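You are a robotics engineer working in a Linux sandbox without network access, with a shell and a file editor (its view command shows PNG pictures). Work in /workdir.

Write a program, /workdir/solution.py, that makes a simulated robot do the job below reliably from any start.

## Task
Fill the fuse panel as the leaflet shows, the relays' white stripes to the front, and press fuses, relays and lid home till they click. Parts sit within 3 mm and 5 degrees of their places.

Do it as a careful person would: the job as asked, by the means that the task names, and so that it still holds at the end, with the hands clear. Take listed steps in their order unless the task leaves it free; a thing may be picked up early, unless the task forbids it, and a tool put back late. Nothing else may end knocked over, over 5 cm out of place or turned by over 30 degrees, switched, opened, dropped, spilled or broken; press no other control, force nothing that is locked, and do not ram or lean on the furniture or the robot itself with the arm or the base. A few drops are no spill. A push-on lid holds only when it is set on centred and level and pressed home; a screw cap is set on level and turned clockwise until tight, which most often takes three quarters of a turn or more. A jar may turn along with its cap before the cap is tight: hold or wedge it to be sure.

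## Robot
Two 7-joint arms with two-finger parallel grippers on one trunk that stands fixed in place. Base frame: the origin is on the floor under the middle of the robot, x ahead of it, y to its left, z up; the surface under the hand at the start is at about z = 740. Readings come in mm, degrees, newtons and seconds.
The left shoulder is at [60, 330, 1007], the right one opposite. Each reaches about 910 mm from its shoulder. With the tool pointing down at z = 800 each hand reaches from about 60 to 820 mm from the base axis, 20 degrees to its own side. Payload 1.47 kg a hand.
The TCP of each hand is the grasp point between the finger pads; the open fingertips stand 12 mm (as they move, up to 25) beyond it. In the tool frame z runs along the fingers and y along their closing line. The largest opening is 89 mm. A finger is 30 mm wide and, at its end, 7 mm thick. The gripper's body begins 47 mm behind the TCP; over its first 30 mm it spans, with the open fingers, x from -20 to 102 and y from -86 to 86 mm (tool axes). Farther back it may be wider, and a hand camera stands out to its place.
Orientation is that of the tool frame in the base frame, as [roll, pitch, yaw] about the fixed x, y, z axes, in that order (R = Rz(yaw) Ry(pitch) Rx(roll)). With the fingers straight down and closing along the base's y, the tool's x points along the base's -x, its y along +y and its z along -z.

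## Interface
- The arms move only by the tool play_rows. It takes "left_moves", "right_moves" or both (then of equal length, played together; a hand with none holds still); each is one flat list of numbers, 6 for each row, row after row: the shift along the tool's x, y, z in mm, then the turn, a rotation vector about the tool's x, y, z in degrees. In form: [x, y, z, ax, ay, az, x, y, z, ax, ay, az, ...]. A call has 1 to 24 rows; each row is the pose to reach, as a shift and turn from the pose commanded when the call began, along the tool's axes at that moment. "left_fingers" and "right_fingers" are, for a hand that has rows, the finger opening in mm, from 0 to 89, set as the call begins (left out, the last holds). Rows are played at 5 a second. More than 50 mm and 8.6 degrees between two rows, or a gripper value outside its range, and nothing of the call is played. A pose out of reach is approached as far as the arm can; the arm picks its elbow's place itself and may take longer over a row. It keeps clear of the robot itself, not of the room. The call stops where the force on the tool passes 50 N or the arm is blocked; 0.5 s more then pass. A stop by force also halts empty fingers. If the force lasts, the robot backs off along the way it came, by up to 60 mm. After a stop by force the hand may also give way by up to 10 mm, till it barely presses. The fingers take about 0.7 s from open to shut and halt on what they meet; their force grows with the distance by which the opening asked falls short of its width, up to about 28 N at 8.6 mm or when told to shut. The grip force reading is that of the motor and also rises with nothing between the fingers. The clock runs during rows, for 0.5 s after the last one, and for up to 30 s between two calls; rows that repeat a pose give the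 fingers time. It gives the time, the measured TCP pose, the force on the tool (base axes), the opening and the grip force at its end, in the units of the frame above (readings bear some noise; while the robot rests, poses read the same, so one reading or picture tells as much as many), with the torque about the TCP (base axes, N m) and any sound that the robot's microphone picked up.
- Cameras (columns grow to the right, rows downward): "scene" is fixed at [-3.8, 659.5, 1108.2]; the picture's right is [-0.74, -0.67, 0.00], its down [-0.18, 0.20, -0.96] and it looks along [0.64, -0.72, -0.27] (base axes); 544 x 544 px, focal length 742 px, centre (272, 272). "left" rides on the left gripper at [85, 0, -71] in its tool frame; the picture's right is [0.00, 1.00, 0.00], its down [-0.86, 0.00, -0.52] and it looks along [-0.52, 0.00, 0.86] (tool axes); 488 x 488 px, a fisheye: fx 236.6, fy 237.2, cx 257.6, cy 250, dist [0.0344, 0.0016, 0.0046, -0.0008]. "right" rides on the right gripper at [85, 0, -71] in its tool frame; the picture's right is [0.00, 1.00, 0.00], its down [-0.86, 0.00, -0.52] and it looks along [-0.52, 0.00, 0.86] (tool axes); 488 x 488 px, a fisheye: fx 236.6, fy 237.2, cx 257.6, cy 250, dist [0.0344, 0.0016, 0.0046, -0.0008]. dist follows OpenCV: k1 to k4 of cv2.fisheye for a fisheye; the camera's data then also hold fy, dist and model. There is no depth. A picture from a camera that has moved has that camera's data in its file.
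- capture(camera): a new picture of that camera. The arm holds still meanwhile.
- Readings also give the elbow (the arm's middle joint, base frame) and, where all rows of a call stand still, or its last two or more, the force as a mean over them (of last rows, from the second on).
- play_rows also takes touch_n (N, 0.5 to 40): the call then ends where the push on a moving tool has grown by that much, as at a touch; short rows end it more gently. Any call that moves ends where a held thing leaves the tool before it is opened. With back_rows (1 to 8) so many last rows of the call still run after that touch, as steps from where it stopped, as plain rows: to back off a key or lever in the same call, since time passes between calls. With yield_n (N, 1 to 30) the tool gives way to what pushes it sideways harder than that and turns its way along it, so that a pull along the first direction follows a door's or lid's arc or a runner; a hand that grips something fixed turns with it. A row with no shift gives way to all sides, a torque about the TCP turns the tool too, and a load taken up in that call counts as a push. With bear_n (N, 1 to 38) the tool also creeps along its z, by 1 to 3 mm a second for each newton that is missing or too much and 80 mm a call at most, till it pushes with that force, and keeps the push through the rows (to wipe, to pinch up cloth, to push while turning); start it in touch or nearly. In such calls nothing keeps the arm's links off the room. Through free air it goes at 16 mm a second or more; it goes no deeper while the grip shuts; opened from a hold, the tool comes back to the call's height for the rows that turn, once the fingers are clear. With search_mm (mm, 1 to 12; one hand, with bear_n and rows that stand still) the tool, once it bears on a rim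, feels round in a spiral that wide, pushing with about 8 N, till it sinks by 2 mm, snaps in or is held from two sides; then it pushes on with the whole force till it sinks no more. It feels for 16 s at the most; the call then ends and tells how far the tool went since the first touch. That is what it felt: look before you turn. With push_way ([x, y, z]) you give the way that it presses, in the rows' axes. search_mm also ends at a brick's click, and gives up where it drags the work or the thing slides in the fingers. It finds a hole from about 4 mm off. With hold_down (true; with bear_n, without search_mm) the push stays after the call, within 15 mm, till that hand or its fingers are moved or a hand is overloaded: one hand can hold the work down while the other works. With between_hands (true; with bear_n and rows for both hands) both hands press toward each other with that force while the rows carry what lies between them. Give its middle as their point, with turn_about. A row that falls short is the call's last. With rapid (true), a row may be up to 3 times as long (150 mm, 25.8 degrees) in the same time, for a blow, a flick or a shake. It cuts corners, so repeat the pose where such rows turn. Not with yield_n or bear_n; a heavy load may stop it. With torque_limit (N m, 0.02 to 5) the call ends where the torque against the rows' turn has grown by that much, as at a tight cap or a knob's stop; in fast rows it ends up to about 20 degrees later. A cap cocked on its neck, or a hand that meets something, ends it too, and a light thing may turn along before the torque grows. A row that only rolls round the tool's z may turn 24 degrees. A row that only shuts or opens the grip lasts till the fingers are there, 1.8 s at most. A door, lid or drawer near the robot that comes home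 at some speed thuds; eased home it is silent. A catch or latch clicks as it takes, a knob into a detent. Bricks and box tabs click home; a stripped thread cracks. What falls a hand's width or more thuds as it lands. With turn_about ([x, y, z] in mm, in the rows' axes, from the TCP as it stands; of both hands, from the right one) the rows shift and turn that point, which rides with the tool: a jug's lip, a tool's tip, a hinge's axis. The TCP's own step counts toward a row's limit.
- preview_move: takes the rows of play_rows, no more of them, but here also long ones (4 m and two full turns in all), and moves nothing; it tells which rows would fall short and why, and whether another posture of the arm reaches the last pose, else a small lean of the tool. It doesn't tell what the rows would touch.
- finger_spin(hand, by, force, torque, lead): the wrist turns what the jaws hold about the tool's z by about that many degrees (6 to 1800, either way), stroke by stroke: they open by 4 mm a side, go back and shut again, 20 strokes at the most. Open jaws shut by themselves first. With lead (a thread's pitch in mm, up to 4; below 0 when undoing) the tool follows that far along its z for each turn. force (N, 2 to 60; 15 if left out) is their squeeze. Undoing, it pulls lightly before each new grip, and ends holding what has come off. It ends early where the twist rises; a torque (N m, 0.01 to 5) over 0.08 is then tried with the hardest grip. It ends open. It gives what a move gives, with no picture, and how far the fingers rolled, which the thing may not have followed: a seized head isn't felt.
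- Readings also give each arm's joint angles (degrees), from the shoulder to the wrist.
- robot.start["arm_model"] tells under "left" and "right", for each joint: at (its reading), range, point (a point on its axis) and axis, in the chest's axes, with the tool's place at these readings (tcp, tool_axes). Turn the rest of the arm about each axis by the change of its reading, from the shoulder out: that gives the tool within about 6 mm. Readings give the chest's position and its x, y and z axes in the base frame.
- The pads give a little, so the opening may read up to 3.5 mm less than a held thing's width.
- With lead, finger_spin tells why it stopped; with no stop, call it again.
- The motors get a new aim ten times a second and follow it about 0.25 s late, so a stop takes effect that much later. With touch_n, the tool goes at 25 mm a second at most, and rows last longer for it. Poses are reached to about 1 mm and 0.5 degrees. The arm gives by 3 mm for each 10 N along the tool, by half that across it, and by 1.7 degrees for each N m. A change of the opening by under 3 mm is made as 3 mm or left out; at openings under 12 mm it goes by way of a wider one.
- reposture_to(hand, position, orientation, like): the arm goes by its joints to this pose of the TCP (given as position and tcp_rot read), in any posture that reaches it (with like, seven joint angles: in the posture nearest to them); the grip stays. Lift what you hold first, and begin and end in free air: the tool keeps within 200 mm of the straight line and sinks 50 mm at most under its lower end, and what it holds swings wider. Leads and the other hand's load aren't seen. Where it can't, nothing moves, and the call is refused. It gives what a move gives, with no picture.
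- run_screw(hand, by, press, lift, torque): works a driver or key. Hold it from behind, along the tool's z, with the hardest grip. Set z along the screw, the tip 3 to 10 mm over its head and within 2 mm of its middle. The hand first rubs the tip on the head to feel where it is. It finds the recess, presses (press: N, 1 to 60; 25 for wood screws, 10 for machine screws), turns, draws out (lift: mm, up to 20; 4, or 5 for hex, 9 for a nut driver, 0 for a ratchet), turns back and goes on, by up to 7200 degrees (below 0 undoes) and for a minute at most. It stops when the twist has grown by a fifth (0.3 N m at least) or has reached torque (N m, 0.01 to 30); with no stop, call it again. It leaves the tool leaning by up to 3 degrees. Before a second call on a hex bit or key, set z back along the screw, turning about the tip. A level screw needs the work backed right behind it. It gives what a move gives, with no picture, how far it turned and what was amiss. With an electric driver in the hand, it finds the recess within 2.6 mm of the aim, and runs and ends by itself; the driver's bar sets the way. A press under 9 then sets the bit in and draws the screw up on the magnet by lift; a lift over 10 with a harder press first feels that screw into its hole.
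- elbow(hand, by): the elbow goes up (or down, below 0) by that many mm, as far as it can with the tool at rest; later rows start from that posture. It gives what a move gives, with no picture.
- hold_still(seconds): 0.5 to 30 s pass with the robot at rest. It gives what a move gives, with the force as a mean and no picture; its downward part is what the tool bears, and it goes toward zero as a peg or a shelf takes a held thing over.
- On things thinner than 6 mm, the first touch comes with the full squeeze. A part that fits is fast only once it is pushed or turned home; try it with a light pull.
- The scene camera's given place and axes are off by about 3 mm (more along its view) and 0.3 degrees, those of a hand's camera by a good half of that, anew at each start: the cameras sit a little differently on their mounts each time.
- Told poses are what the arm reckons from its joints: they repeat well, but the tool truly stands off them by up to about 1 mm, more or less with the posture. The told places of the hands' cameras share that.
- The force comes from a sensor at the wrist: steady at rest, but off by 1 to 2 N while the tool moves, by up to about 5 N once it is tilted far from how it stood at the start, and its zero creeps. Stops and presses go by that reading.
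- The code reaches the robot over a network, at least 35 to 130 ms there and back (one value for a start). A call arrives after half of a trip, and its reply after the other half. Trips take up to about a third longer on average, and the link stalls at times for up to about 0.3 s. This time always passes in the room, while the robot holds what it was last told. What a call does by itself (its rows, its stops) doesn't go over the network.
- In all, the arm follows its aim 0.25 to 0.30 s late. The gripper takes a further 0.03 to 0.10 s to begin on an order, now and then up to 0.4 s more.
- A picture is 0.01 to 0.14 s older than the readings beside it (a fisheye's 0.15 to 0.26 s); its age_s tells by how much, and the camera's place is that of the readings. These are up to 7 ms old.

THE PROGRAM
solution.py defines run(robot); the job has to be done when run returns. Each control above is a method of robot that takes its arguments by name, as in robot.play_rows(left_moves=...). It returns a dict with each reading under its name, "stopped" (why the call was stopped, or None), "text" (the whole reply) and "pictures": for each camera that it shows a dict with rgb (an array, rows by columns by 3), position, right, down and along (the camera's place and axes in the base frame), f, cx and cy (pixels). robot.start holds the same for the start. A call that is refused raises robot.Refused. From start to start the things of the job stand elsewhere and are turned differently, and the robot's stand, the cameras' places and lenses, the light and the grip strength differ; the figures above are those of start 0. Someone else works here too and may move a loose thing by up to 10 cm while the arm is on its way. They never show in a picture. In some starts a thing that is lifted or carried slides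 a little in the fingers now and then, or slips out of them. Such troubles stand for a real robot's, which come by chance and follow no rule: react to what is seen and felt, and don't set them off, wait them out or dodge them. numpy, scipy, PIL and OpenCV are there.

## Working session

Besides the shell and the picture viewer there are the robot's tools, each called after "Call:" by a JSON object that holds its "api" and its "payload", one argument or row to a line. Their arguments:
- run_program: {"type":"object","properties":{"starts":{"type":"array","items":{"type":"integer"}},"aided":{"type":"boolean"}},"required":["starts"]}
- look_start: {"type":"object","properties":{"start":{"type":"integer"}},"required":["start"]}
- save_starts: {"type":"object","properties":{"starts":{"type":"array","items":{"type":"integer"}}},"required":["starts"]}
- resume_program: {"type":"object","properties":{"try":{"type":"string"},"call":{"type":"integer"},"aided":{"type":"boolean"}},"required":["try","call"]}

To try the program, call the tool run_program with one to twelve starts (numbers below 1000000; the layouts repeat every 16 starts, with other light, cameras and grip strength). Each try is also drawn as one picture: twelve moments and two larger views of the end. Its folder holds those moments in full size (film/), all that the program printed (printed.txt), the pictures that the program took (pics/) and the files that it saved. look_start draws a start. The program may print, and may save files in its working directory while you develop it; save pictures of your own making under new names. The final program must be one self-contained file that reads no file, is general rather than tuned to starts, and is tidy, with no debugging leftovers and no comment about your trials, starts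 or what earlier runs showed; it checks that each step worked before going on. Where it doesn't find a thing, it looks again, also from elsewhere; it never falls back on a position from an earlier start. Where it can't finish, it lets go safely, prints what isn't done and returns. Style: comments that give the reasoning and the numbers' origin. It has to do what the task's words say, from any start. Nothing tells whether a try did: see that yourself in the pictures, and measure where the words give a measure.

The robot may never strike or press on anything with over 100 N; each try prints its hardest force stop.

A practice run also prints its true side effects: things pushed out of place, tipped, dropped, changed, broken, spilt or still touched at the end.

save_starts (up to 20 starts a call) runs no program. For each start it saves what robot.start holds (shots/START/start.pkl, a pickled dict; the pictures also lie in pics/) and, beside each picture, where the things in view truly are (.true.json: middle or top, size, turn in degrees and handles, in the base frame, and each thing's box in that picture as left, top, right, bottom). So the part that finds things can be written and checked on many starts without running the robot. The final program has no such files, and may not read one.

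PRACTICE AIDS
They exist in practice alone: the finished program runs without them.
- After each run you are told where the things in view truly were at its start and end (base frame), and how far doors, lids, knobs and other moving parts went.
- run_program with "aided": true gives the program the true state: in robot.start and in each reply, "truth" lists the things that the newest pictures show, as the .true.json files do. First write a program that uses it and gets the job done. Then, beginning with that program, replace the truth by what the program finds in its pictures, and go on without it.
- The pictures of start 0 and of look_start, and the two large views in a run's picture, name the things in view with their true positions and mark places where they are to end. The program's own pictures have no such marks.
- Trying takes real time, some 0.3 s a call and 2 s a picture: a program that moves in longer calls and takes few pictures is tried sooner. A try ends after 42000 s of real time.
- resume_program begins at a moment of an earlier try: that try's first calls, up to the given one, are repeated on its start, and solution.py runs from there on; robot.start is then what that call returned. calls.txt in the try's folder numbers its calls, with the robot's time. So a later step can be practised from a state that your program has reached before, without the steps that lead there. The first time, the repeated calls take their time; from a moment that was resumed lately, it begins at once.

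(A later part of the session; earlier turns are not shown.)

Call:
{"api": "run_program", "payload": {
  "starts": [900,901,902,903,904,905,906,907,908,909,910,911]
}}

```text
start 900: the program ran to its end; ended at 1499 s after 1218 calls; force stops 0; side effects: none; picture: runs/063_start900/film.png
truly, at the start (base frame, mm): grey relay middle [582.0, -183.0, 759.0], turned -61.0 degrees; black relay middle [468.0, -255.0, 759.0], turned -125.0 degrees; green relay middle [595.0, -285.0, 754.0], turned 146.0 degrees; green maxi fuse middle [754.0, 206.0, 764.0], turned -99.0 degrees; blue maxi fuse middle [764.0, 265.0, 764.0], turned -99.0 degrees; red blade fuse middle [576.0, 199.0, 757.0], turned -58.0 degrees; orange blade fuse middle [563.0, 137.0, 757.0], turned -58.0 degrees; yellow blade fuse middle [625.0, 121.0, 757.0], turned -58.0 degrees; blue blade fuse middle [514.0, 215.0, 757.0], turned -58.0 degrees; blue blade fuse middle [600.0, 160.0, 757.0], turned -58.0 degrees; white blade fuse middle [587.0, 98.0, 757.0], turned -58.0 degrees; red blade fuse middle [539.0, 176.0, 757.0], turned -58.0 degrees; yellow blade fuse middle [552.0, 238.0, 757.0], turned -58.0 degrees; panel lid middle [719.0, -295.0, 772.0], turned -81.0 degrees; long fuse holder middle [569.0, 168.0, 747.0], turned -58.0 degrees
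truly, at the end (base frame, mm): red blade fuse middle [651.0, -15.0, 779.0], turned -90.0 degrees; orange blade fuse middle [678.0, 19.0, 779.0], turned -90.0 degrees; yellow blade fuse middle [651.0, -49.0, 779.0], turned -90.0 degrees; blue blade fuse middle [651.0, 53.0, 779.0], turned -90.0 degrees; white blade fuse middle [651.0, 19.0, 779.0], turned -90.0 degrees; red blade fuse middle [678.0, 53.0, 779.0], turned -90.0 degrees; panel lid middle [690.0, -30.0, 796.0], turned -90.0 degrees
black relay: it is no longer where it was seen

start 901: the program ran to its end; ended at 1678 s after 1386 calls; force stops 2, the hardest at 50 N; side effects: none; picture: runs/063_start901/film.png
truly, at the start (base frame, mm): grey relay middle [531.0, -202.0, 759.0], turned -85.0 degrees; black relay middle [650.0, -267.0, 754.0], turned -148.0 degrees; green relay middle [608.0, -202.0, 759.0], turned -89.0 degrees; green maxi fuse middle [818.0, 152.0, 764.0], turned -99.0 degrees; blue maxi fuse middle [828.0, 211.0, 764.0], turned -99.0 degrees; red blade fuse middle [635.0, 230.0, 757.0], turned -75.0 degrees; orange blade fuse middle [605.0, 174.0, 757.0], turned -75.0 degrees; yellow blade fuse middle [659.0, 142.0, 757.0], turned -75.0 degrees; blue blade fuse middle [580.0, 263.0, 757.0], turned -75.0 degrees; blue blade fuse middle [647.0, 186.0, 757.0], turned -75.0 degrees; white blade fuse middle [617.0, 130.0, 757.0], turned -75.0 degrees; red blade fuse middle [592.0, 219.0, 757.0], turned -75.0 degrees; yellow blade fuse middle [623.0, 275.0, 757.0], turned -75.0 degrees; panel lid middle [784.0, -288.0, 772.0], turned -72.0 degrees; long fuse holder middle [620.0, 202.0, 747.0], turned -75.0 degrees; short fuse holder middle [823.0, 181.0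, 750.0], turned -99.0 degrees
truly, at the end (base frame, mm): grey relay middle [720.0, 36.0, 784.0], turned -90.0 degrees; black relay middle [720.0, -30.0, 784.0], turned -90.0 degrees; green relay middle [720.0, -96.0, 784.0], turned -90.0 degrees; green maxi fuse middle [678.0, -105.0, 781.0], turned -90.0 degrees; blue maxi fuse middle [651.0, -105.0, 781.0], turned -90.0 degrees; red blade fuse middle [678.0, 53.0, 779.0], turned -90.0 degrees; orange blade fuse middle [678.0, 19.0, 780.0], turned -90.0 degrees; yellow blade fuse middle [678.0, -15.0, 779.0], turned -90.0 degrees; blue blade fuse middle [651.0, 53.0, 779.0], turned -90.0 degrees; blue blade fuse middle [678.0, -49.0, 780.0], turned -90.0 degrees; white blade fuse middle [651.0, 19.0, 779.0], turned -90.0 degrees; red blade fuse middle [651.0, -15.0, 779.0], turned -90.0 degrees; yellow blade fuse middle [651.0, -49.0, 779.0], turned -90.0 degrees; panel lid middle [690.0, -30.0, 796.0], turned -90.0 degrees
grey relay: it is no longer where it was seen

start 902: the program ran to its end; ended at 1357 s after 1172 calls; force stops 1, the hardest at 50 N; side effects: none; picture: runs/063_start902/film.png
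truly, at the start (base frame, mm): grey relay middle [500.0, -255.0, 759.0], turned -96.0 degrees; black relay middle [547.0, -418.0, 759.0], turned -121.0 degrees; green relay middle [422.0, -202.0, 759.0], turned -57.0 degrees; green maxi fuse middle [797.0, 173.0, 764.0], turned -105.0 degrees; blue maxi fuse middle [812.0, 231.0, 764.0], turned -105.0 degrees; red blade fuse middle [593.0, 216.0, 757.0], turned -59.0 degrees; orange blade fuse middle [579.0, 154.0, 757.0], turned -59.0 degrees; yellow blade fuse middle [640.0, 137.0, 757.0], turned -59.0 degrees; blue blade fuse middle [532.0, 233.0, 757.0], turned -59.0 degrees; blue blade fuse middle [617.0, 176.0, 757.0], turned -59.0 degrees; white blade fuse middle [602.0, 114.0, 757.0], turned -59.0 degrees; red blade fuse middle [555.0, 194.0, 757.0], turned -59.0 degrees; yellow blade fuse middle [570.0, 256.0, 757.0], turned -59.0 degrees; panel lid middle [714.0, -343.0, 772.0], turned -95.0 degrees; long fuse holder middle [586.0, 185.0, 747.0], turned -59.0 degrees; short fuse holder middle [805.0, 202.0, 750.0], turned -105.0 degrees
truly, at the end (base frame, mm): grey relay middle [670.0, -14.0, 784.0], turned -90.0 degrees; black relay middle [670.0, -80.0, 784.0], turned -90.0 degrees; green relay middle [670.0, -146.0, 784.0], turned -90.0 degrees; green maxi fuse middle [628.0, -155.0, 781.0], turned -90.0 degrees; blue maxi fuse middle [601.0, -155.0, 781.0], turned -90.0 degrees; red blade fuse middle [601.0, -65.0, 779.0], turned -90.0 degrees; orange blade fuse middle [628.0, -31.0, 780.0], turned -90.0 degrees; yellow blade fuse middle [628.0, -65.0, 779.0], turned -90.0 degrees; blue blade fuse middle [628.0, -99.0, 779.0], turned -90.0 degrees; blue blade fuse middle [601.0, 3.0, 779.0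], turned -90.0 degrees; white blade fuse middle [601.0, -31.0, 779.0], turned -90.0 degrees; red blade fuse middle [628.0, 3.0, 779.0], turned -90.0 degrees; yellow blade fuse middle [601.0, -99.0, 779.0], turned -90.0 degrees; panel lid middle [640.0, -80.0, 796.0], turned -90.0 degrees
black relay: it is no longer where it was seen

start 903: the program ran to its end; ended at 1475 s after 1213 calls; force stops 0; side effects: none; picture: runs/063_start903/film.png
truly, at the start (base frame, mm): grey relay middle [432.0, -293.0, 759.0], turned -121.0 degrees; black relay middle [473.0, -384.0, 754.0], turned -116.0 degrees; green relay middle [489.0, -200.0, 759.0], turned -79.0 degrees; green maxi fuse middle [644.0, 152.0, 764.0], turned -127.0 degrees; blue maxi fuse middle [680.0, 200.0, 764.0], turned -127.0 degrees; red blade fuse middle [528.0, 258.0, 757.0], turned -104.0 degrees; orange blade fuse middle [474.0, 224.0, 757.0], turned -104.0 degrees; yellow blade fuse middle [505.0, 169.0, 757.0], turned -104.0 degrees; blue blade fuse middle [497.0, 314.0, 757.0], turned -104.0 degrees; blue blade fuse middle [517.0, 214.0, 757.0], turned -104.0 degrees; white blade fuse middle [463.0, 180.0, 757.0], turned -104.0 degrees; red blade fuse middle [486.0, 269.0, 757.0], turned -104.0 degrees; yellow blade fuse middle [540.0, 303.0, 757.0], turned -104.0 degrees; panel lid middle [652.0, -334.0, 772.0], turned -98.0 degrees; long fuse holder middle [501.0, 241.0, 747.0], turned -104.0 degrees; short fuse holder middle [662.0, 176.0, 750.0], turned -127.0 degrees
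truly, at the end (base frame, mm): grey relay middle [670.0, 36.0, 784.0], turned -90.0 degrees; black relay middle [670.0, -30.0, 784.0], turned -90.0 degrees; green relay middle [670.0, -96.0, 784.0], turned -90.0 degrees; green maxi fuse middle [628.0, -105.0, 780.0], turned -90.0 degrees; blue maxi fuse middle [601.0, -105.0, 781.0], turned -90.0 degrees; red blade fuse middle [601.0, -15.0, 779.0], turned -90.0 degrees; orange blade fuse middle [628.0, 19.0, 779.0], turned -90.0 degrees; yellow blade fuse middle [628.0, -15.0, 779.0], turned -90.0 degrees; blue blade fuse middle [628.0, -49.0, 779.0], turned -90.0 degrees; blue blade fuse middle [601.0, 53.0, 779.0], turned -90.0 degrees; white blade fuse middle [601.0, 19.0, 779.0], turned -90.0 degrees; red blade fuse middle [628.0, 53.0, 779.0], turned -90.0 degrees; yellow blade fuse middle [601.0, -49.0, 779.0], turned -90.0 degrees; panel lid middle [640.0, -30.0, 796.0], turned -90.0 degrees; long fuse holder middle [501.0, 241.0, 747.0], turned -104.0 degrees
black relay: it is no longer where it was seen

start 904: the program ran to its end; ended at 1436 s after 1186 calls; force stops 1, the hardest at 50 N; side effects: none; picture: runs/063_start904/film.png
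truly, at the start (base frame, mm): grey relay middle [517.0, -383.0, 759.0], turned -66.0 degrees; black relay middle [455.0, -486.0, 759.0], turned -122.0 degrees; green relay middle [549.0, -308.0, 759.0], turned -107.0 degrees; green maxi fuse middle [736.0, 68.0, 764.0], turned -76.0 degrees; blue maxi fuse middle [721.0, 126.0, 764.0], turned -76.0 degrees; red blade fuse middle [535.0, 163.0, 757.0], turned -83.0 degrees; orange blade fuse middle [497.0, 112.0, 757.0], turned -83.0 degrees; yellow blade fuse middle [546.0, 72.0, 757.0], turned -83.0 degrees; blue blade fuse middle [485.0, 204.0, 757.0], turned -83.0 degrees; blue blade fuse middle [541.0, 118.0, 757.0], turned -83.0 degrees; white blade fuse middle [503.0, 67.0, 757.0], turned -83.0 degrees; red blade fuse middle [491.0, 158.0, 757.0], turned -83.0 degrees; yellow blade fuse middle [529.0, 209.0, 757.0], turned -83.0 degrees; panel lid middle [699.0, -419.0, 772.0], turned -119.0 degrees; long fuse holder middle [516.0, 138.0, 747.0], turned -83.0 degrees; short fuse holder middle [728.0, 97.0, 750.0], turned -76.0 degrees
truly, at the end (base frame, mm): grey relay middle [670.0, -64.0, 784.0], turned -90.0 degrees; black relay middle [669.0, -130.0, 785.0], turned -90.0 degrees; green relay middle [670.0, -196.0, 784.0], turned -90.0 degrees; green maxi fuse middle [628.0, -205.0, 780.0], turned -90.0 degrees; blue maxi fuse middle [601.0, -205.0, 781.0], turned 90.0 degrees; red blade fuse middle [601.0, -115.0, 779.0], turned -90.0 degrees; orange blade fuse middle [628.0, -81.0, 779.0], turned -90.0 degrees; yellow blade fuse middle [601.0, -149.0, 779.0], turned -90.0 degrees; blue blade fuse middle [628.0, -149.0, 779.0], turned -90.0 degrees; blue blade fuse middle [601.0, -47.0, 780.0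], turned -90.0 degrees; white blade fuse middle [601.0, -81.0, 779.0], turned -90.0 degrees; red blade fuse middle [628.0, -47.0, 779.0], turned -90.0 degrees; yellow blade fuse middle [628.0, -115.0, 780.0], turned -90.0 degrees; panel lid middle [640.0, -130.0, 796.0], turned -90.0 degrees
blue maxi: it slipped out of the fingers
dark lid: it is no longer where it was seen

start 905: the program ran to its end; ended at 1579 s after 1292 calls; force stops 1, the hardest at 52 N; side effects: none; picture: runs/063_start905/film.png
truly, at the start (base frame, mm): grey relay middle [523.0, -346.0, 754.0], turned 27.0 degrees; black relay middle [608.0, -476.0, 754.0], turned -123.0 degrees; green relay middle [637.0, -342.0, 754.0], turned 85.0 degrees; green maxi fuse middle [742.0, 162.0, 764.0], turned -89.0 degrees; blue maxi fuse middle [740.0, 222.0, 764.0], turned -89.0 degrees; red blade fuse middle [647.0, 152.0, 757.0], turned -121.0 degrees; orange blade fuse middle [585.0, 135.0, 757.0], turned -121.0 degrees; yellow blade fuse middle [599.0, 73.0, 757.0], turned -121.0 degrees; blue blade fuse middle [633.0, 214.0, 757.0], turned -121.0 degrees; blue blade fuse middle [623.0, 112.0, 757.0], turned -121.0 degrees; white blade fuse middle [562.0, 96.0, 757.0], turned -121.0 degrees; red blade fuse middle [609.0, 175.0, 757.0], turned -121.0 degrees; yellow blade fuse middle [671.0, 191.0, 757.0], turned -121.0 degrees; panel lid middle [768.0, -441.0, 772.0], turned -106.0 degrees; long fuse holder middle [616.0, 143.0, 747.0], turned -121.0 degrees
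truly, at the end (base frame, mm): yellow blade fuse middle [651.0, -149.0, 779.0], turned -90.0 degrees; panel lid middle [690.0, -130.0, 796.0], turned -90.0 degrees

start 906: the program ran to its end; ended at 1717 s after 1464 calls; force stops 0; side effects: none; picture: runs/063_start906/film.png
truly, at the start (base frame, mm): grey relay middle [537.0, -191.0, 754.0], turned 135.0 degrees; black relay middle [600.0, -285.0, 759.0], turned -85.0 degrees; green relay middle [463.0, -126.0, 759.0], turned -74.0 degrees; green maxi fuse middle [702.0, 239.0, 764.0], turned -52.0 degrees; blue maxi fuse middle [664.0, 286.0, 764.0], turned -52.0 degrees; red blade fuse middle [571.0, 176.0, 757.0], turned -81.0 degrees; orange blade fuse middle [535.0, 123.0, 757.0], turned -81.0 degrees; yellow blade fuse middle [586.0, 85.0, 757.0], turned -81.0 degrees; blue blade fuse middle [520.0, 214.0, 757.0], turned -81.0 degrees; blue blade fuse middle [578.0, 130.0, 757.0], turned -81.0 degrees; white blade fuse middle [542.0, 78.0, 757.0], turned -81.0 degrees; red blade fuse middle [527.0, 168.0, 757.0], turned -81.0 degrees; yellow blade fuse middle [563.0, 221.0, 757.0], turned -81.0 degrees; panel lid middle [716.0, -285.0, 772.0], turned -77.0 degrees; long fuse holder middle [553.0, 149.0, 747.0], turned -81.0 degrees; short fuse holder middle [683.0, 262.0, 750.0], turned -52.0 degrees
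truly, at the end (base frame, mm): grey relay middle [720.0, 36.0, 784.0], turned -90.0 degrees; black relay middle [720.0, -30.0, 784.0], turned -90.0 degrees; green relay middle [720.0, -96.0, 784.0], turned -90.0 degrees; green maxi fuse middle [678.0, -105.0, 781.0], turned -90.0 degrees; blue maxi fuse middle [651.0, -105.0, 782.0], turned -90.0 degrees; red blade fuse middle [651.0, -15.0, 779.0], turned -90.0 degrees; orange blade fuse middle [678.0, 19.0, 779.0], turned -90.0 degrees; yellow blade fuse middle [651.0, -49.0, 779.0], turned -90.0 degrees; blue blade fuse middle [678.0, -49.0, 779.0], turned -90.0 degrees; blue blade fuse middle [651.0, 53.0, 779.0], turned -90.0 degrees; white blade fuse middle [651.0, 19.0, 779.0], turned -90.0 degrees; red blade fuse middle [678.0, 53.0, 779.0], turned -90.0 degrees; yellow blade fuse middle [678.0, -15.0, 779.0], turned -90.0 degrees; panel lid middle [690.0, -30.0, 796.0], turned -90.0 degrees
blue blade: it does not find its way in

start 907: the program ran to its end; ended at 1295 s after 1044 calls; force stops 0; side effects: none; picture: runs/063_start907/film.png
truly, at the start (base frame, mm): grey relay middle [417.0, -325.0, 759.0], turned -74.0 degrees; black relay middle [478.0, -399.0, 759.0], turned -117.0 degrees; green relay middle [507.0, -283.0, 759.0], turned -87.0 degrees; green maxi fuse middle [722.0, 99.0, 764.0], turned -87.0 degrees; blue maxi fuse middle [719.0, 159.0, 764.0], turned -87.0 degrees; red blade fuse middle [494.0, 144.0, 757.0], turned -62.0 degrees; orange blade fuse middle [478.0, 83.0, 757.0], turned -62.0 degrees; yellow blade fuse middle [538.0, 63.0, 757.0], turned -62.0 degrees; blue blade fuse middle [434.0, 164.0, 757.0], turned -62.0 degrees; blue blade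 fuse middle [516.0, 104.0, 757.0], turned -62.0 degrees; white blade fuse middle [500.0, 42.0, 757.0], turned -62.0 degrees; red blade fuse middle [456.0, 123.0, 757.0], turned -62.0 degrees; yellow blade fuse middle [473.0, 185.0, 757.0], turned -62.0 degrees; panel lid middle [692.0, -354.0, 772.0], turned -82.0 degrees; long fuse holder middle [486.0, 114.0, 747.0], turned -62.0 degrees; short fuse holder middle [721.0, 129.0, 750.0], turned -87.0 degrees
truly, at the end (base frame, mm): grey relay middle [670.0, -14.0, 784.0], turned -90.0 degrees; blue maxi fuse middle [601.0, -155.0, 781.0], turned -90.0 degrees; red blade fuse middle [601.0, -65.0, 780.0], turned -90.0 degrees; orange blade fuse middle [628.0, -31.0, 779.0], turned -90.0 degrees; yellow blade fuse middle [601.0, -99.0, 779.0], turned -90.0 degrees; blue blade fuse middle [628.0, -99.0, 779.0], turned -90.0 degrees; blue blade fuse middle [601.0, 3.0, 779.0], turned -90.0 degrees; white blade fuse middle [601.0, -31.0, 779.0], turned -90.0 degrees; red blade fuse middle [628.0, 3.0, 779.0], turned -90.0 degrees; yellow blade fuse middle [628.0, -65.0, 779.0], turned -90.0 degrees; panel lid middle [640.0, -80.0, 796.0], turned -90.0 degrees

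start 908: the program ran to its end; ended at 1350 s after 1087 calls; force stops 1, the hardest at 50 N; side effects: none; picture: runs/063_start908/film.png
truly, at the start (base frame, mm): grey relay middle [537.0, -422.0, 759.0], turned -85.0 degrees; black relay middle [593.0, -501.0, 759.0], turned -56.0 degrees; green relay middle [496.0, -337.0, 759.0], turned -105.0 degrees; green maxi fuse middle [815.0, 34.0, 764.0], turned -69.0 degrees; blue maxi fuse middle [794.0, 90.0, 764.0], turned -69.0 degrees; red blade fuse middle [615.0, 110.0, 757.0], turned -114.0 degrees; orange blade fuse middle [556.0, 86.0, 757.0], turned -114.0 degrees; yellow blade fuse middle [578.0, 26.0, 757.0], turned -114.0 degrees; blue blade fuse middle [594.0, 170.0, 757.0], turned -114.0 degrees; blue blade fuse middle [596.0, 68.0, 757.0], turned -114.0 degrees; white blade fuse middle [538.0, 44.0, 757.0], turned -114.0 degrees; red blade fuse middle [575.0, 128.0, 757.0], turned -114.0 degrees; yellow blade fuse middle [634.0, 152.0, 757.0], turned -114.0 degrees; panel lid middle [748.0, -508.0, 772.0], turned -69.0 degrees; long fuse holder middle [586.0, 98.0, 747.0], turned -114.0 degrees
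truly, at the end (base frame, mm): yellow blade fuse middle [651.0, -199.0, 779.0], turned -90.0 degrees; panel lid middle [690.0, -180.0, 796.0], turned -90.0 degrees

start 909: the program ran to its end; ended at 1509 s after 1190 calls; force stops 0; side effects: none; picture: runs/063_start909/film.png
truly, at the start (base frame, mm): grey relay middle [533.0, -329.0, 759.0], turned -71.0 degrees; black relay middle [408.0, -395.0, 759.0], turned -118.0 degrees; green relay middle [481.0, -192.0, 754.0], turned -115.0 degrees; green maxi fuse middle [729.0, 169.0, 764.0], turned -63.0 degrees; blue maxi fuse middle [702.0, 223.0, 764.0], turned -63.0 degrees; red blade fuse middle [595.0, 189.0, 757.0], turned -97.0 degrees; orange blade fuse middle [546.0, 149.0, 757.0], turned -97.0 degrees; yellow blade fuse middle [584.0, 98.0, 757.0], turned -97.0 degrees; blue blade fuse middle [557.0, 241.0, 757.0], turned -97.0 degrees; blue blade fuse middle [589.0, 144.0, 757.0], turned -97.0 degrees; white blade fuse middle [540.0, 104.0, 757.0], turned -97.0 degrees; red blade fuse middle [551.0, 195.0, 757.0], turned -97.0 degrees; yellow blade fuse middle [601.0, 235.0, 757.0], turned -97.0 degrees; panel lid middle [761.0, -362.0, 772.0], turned -34.0 degrees; long fuse holder middle [570.0, 169.0, 747.0], turned -97.0 degrees
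truly, at the end (base frame, mm): grey relay middle [670.0, -14.0, 785.0], turned -90.0 degrees; black relay middle [670.0, -80.0, 784.0], turned -90.0 degrees; green relay middle [670.0, -146.0, 784.0], turned -90.0 degrees; green maxi fuse middle [628.0, -155.0, 781.0], turned -90.0 degrees; blue maxi fuse middle [601.0, -155.0, 781.0], turned -90.0 degrees; red blade fuse middle [601.0, -65.0, 779.0], turned -90.0 degrees; orange blade fuse middle [628.0, -31.0, 780.0], turned -90.0 degrees; yellow blade fuse middle [601.0, -99.0, 779.0], turned -90.0 degrees; blue blade fuse middle [628.0, -99.0, 779.0], turned -90.0 degrees; blue blade fuse middle [601.0, 3.0, 779.0], turned -90.0 degrees; white blade fuse middle [601.0, -31.0, 779.0], turned -90.0 degrees; red blade fuse middle [628.0, 3.0, 779.0], turned -90.0 degrees; yellow blade fuse middle [628.0, -65.0, 779.0], turned -90.0 degrees; panel lid middle [640.0, -80.0, 796.0], turned -90.0 degrees
green relay: it is no longer where it was seen

start 910: the program ran to its end; ended at 1456 s after 1198 calls; force stops 0; side effects: none; picture: runs/063_start910/film.png
truly, at the start (base frame, mm): grey relay middle [476.0, -195.0, 759.0], turned -85.0 degrees; black relay middle [468.0, -337.0, 759.0], turned -85.0 degrees; green relay middle [502.0, -258.0, 754.0], turned 161.0 degrees; green maxi fuse middle [685.0, 164.0, 764.0], turned -74.0 degrees; blue maxi fuse middle [669.0, 222.0, 764.0], turned -74.0 degrees; red blade fuse middle [597.0, 282.0, 757.0], turned -87.0 degrees; orange blade fuse middle [555.0, 233.0, 757.0], turned -87.0 degrees; yellow blade fuse middle [601.0, 190.0, 757.0], turned -87.0 degrees; blue blade fuse middle [550.0, 325.0, 757.0], turned -87.0 degrees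; blue blade fuse middle [599.0, 236.0, 757.0], turned -87.0 degrees; white blade fuse middle [557.0, 188.0, 757.0], turned -87.0 degrees; red blade fuse middle [553.0, 279.0, 757.0], turned -87.0 degrees; yellow blade fuse middle [594.0, 328.0, 757.0], turned -87.0 degrees; panel lid middle [686.0, -327.0, 772.0], turned -104.0 degrees; long fuse holder middle [576.0, 258.0, 747.0], turned -87.0 degrees; short fuse holder middle [677.0, 193.0, 750.0], turned -74.0 degrees
truly, at the end (base frame, mm): grey relay middle [670.0, 36.0, 784.0], turned -90.0 degrees; black relay middle [670.0, -30.0, 784.0], turned -90.0 degrees; green relay middle [670.0, -96.0, 784.0], turned -90.0 degrees; green maxi fuse middle [628.0, -105.0, 781.0], turned -90.0 degrees; blue maxi fuse middle [601.0, -105.0, 781.0], turned -90.0 degrees; red blade fuse middle [601.0, -15.0, 779.0], turned -90.0 degrees; orange blade fuse middle [628.0, 19.0, 779.0], turned -90.0 degrees; yellow blade fuse middle [628.0, -15.0, 779.0], turned -90.0 degrees; blue blade fuse middle [601.0, 53.0, 779.0], turned -90.0 degrees; blue blade fuse middle [628.0, -49.0, 779.0], turned -90.0 degrees; white blade fuse middle [601.0, 19.0, 779.0], turned -90.0 degrees; red blade fuse middle [628.0, 53.0, 779.0], turned -90.0 degrees; yellow blade fuse middle [601.0, -49.0, 779.0], turned -90.0 degrees; panel lid middle [640.0, -30.0, 796.0], turned -90.0 degrees; long fuse holder middle [576.0, 258.0, 747.0], turned -87.0 degrees
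green relay: it slipped out of the fingers

start 911: the program ran to its end; ended at 1171 s after 1006 calls; force stops 1, the hardest at 50 N; side effects: none; picture: runs/063_start911/film.png
truly, at the start (base frame, mm): grey relay middle [570.0, -304.0, 759.0], turned -102.0 degrees; black relay middle [602.0, -366.0, 759.0], turned -124.0 degrees; green relay middle [525.0, -219.0, 759.0], turned -100.0 degrees; green maxi fuse middle [762.0, 171.0, 764.0], turned -79.0 degrees; blue maxi fuse middle [750.0, 230.0, 764.0], turned -79.0 degrees; red blade fuse middle [648.0, 276.0, 757.0], turned -112.0 degrees; orange blade fuse middle [590.0, 250.0, 757.0], turned -112.0 degrees; yellow blade fuse middle [614.0, 191.0, 757.0], turned -112.0 degrees; blue blade fuse middle [625.0, 335.0, 757.0], turned -112.0 degrees; blue blade fuse middle [631.0, 234.0, 757.0], turned -112.0 degrees; white blade fuse middle [573.0, 207.0, 757.0], turned -112.0 degrees; red blade fuse middle [608.0, 293.0, 757.0], turned -112.0 degrees; yellow blade fuse middle [666.0, 319.0, 757.0], turned -112.0 degrees; panel lid middle [716.0, -315.0, 772.0], turned -91.0 degrees; long fuse holder middle [619.0, 263.0, 747.0], turned -112.0 degrees; short fuse holder middle [756.0, 200.0, 750.0], turned -79.0 degrees
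truly, at the end (base frame, mm): grey relay middle [720.0, 36.0, 784.0], turned -90.0 degrees; black relay middle [720.0, -30.0, 784.0], turned -90.0 degrees; green relay middle [720.0, -96.0, 784.0], turned -90.0 degrees; green maxi fuse middle [678.0, -105.0, 781.0], turned -90.0 degrees; blue maxi fuse middle [651.0, -105.0, 782.0], turned -90.0 degrees; red blade fuse middle [651.0, -15.0, 779.0], turned -90.0 degrees; orange blade fuse middle [678.0, 19.0, 779.0], turned -90.0 degrees; yellow blade fuse middle [651.0, -49.0, 779.0], turned -90.0 degrees; blue blade fuse middle [678.0, -49.0, 779.0], turned -90.0 degrees; blue blade fuse middle [651.0, 53.0, 780.0], turned -90.0 degrees; white blade fuse middle [651.0, 19.0, 779.0], turned -90.0 degrees; red blade fuse middle [678.0, 53.0, 779.0], turned -90.0 degrees; yellow blade fuse middle [678.0, -15.0, 779.0], turned -90.0 degrees; panel lid middle [690.0, -30.0, 796.0], turned -90.0 degrees; long fuse holder middle [619.0, 263.0, 747.0], turned -112.0 degrees
```

```bash
cd /workdir; n=$(ls runs | tail -1 | cut -c1-3); python3 tools/inside.py $n; echo $n
```

```text
063
```

View /tmp/o.png

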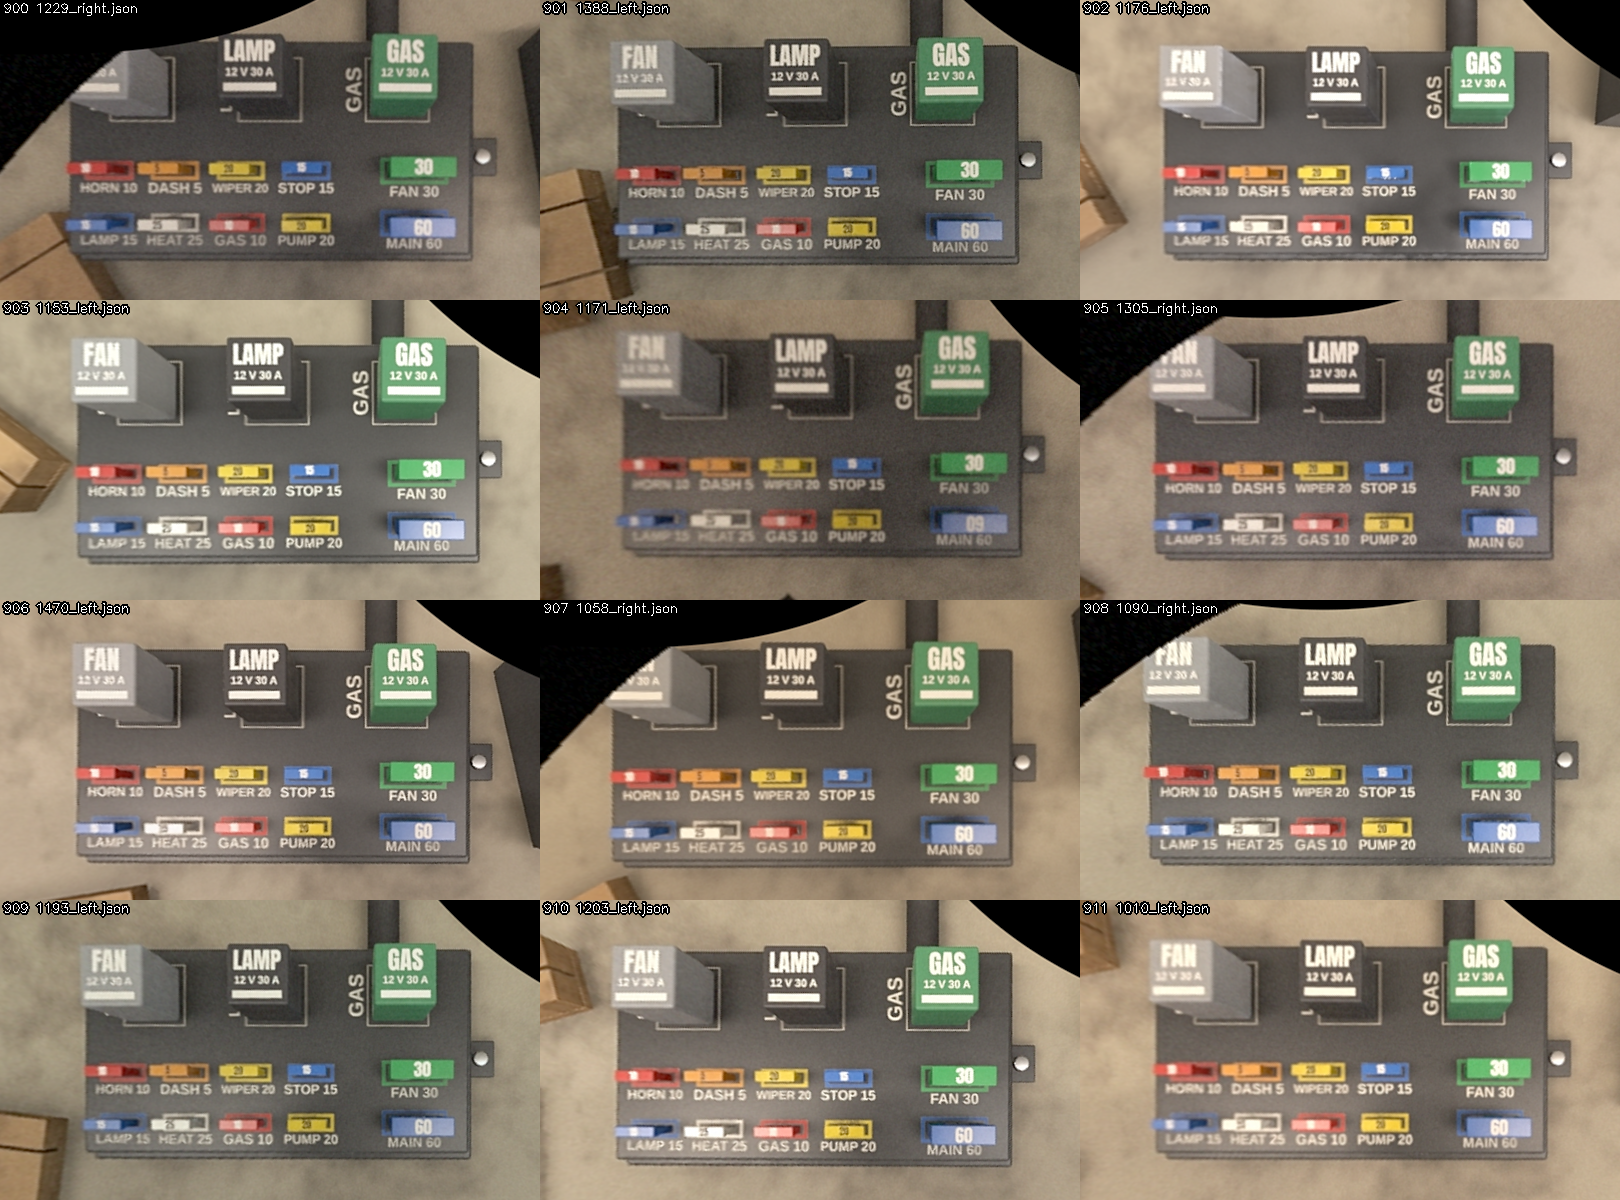

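```bash
cd /workdir; cmp solution.py /tmp/final_063.py && cmp solution.py runs/063_start911/solution.py && echo same; grep -n -i -E "open\(|pickle|truth|trial|start [0-9]|debug|TODO|earlier run" solution.py; grep -n "print(" solution.py; head -30 solution.py
```

```text
same
1453:            print(f"{step[1]} {step[0]}: it is not in its socket")
1839:                print(f"{colour} {kind}: {trouble}")
1857:                    print(f"While clearing the {hand.name} hand: {trouble}")
1866:        print(f"Stopped: {trouble}. Not fitted: {left}.")
"""Fill a fuse panel as its leaflet shows, and close it with its lid.

Only the hand cameras are used. Each hand first learns from the panel's print how its camera
sits on its mount. Then the parts are fitted one by one, in the leaflet's order:

find   Patches of the part's colour are seen from three sides, and its shape is fitted to them.
right  A relay that lies, or faces the wrong way, is tipped and set down anew until it stands
       right. A fallen fuse is pivoted upright between the fingers.
pick   The hand goes in gently and looks once more, for the part may have been moved.
seat   The part is measured in the fingers, lowered by feel and pressed till it is heard to click.
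check  A look at the panel confirms that every part fitted so far is in its socket.

After any trouble the hands are cleared and the part is sought anew.
Units are mm, degrees and newtons; places are in the base frame unless said otherwise.
"""

from collections import Counter, namedtuple
from contextlib import suppress
from itertools import product

import cv2
import numpy as np
from scipy.optimize import least_squares
from scipy.spatial.transform import Rotation

UP = np.array([0.0, 0.0, 1.0])
TABLE_Z = 740.0
CLEAR_Z = 810.0      # the lid's handle and a seated relay, the tallest things, end at 804
```

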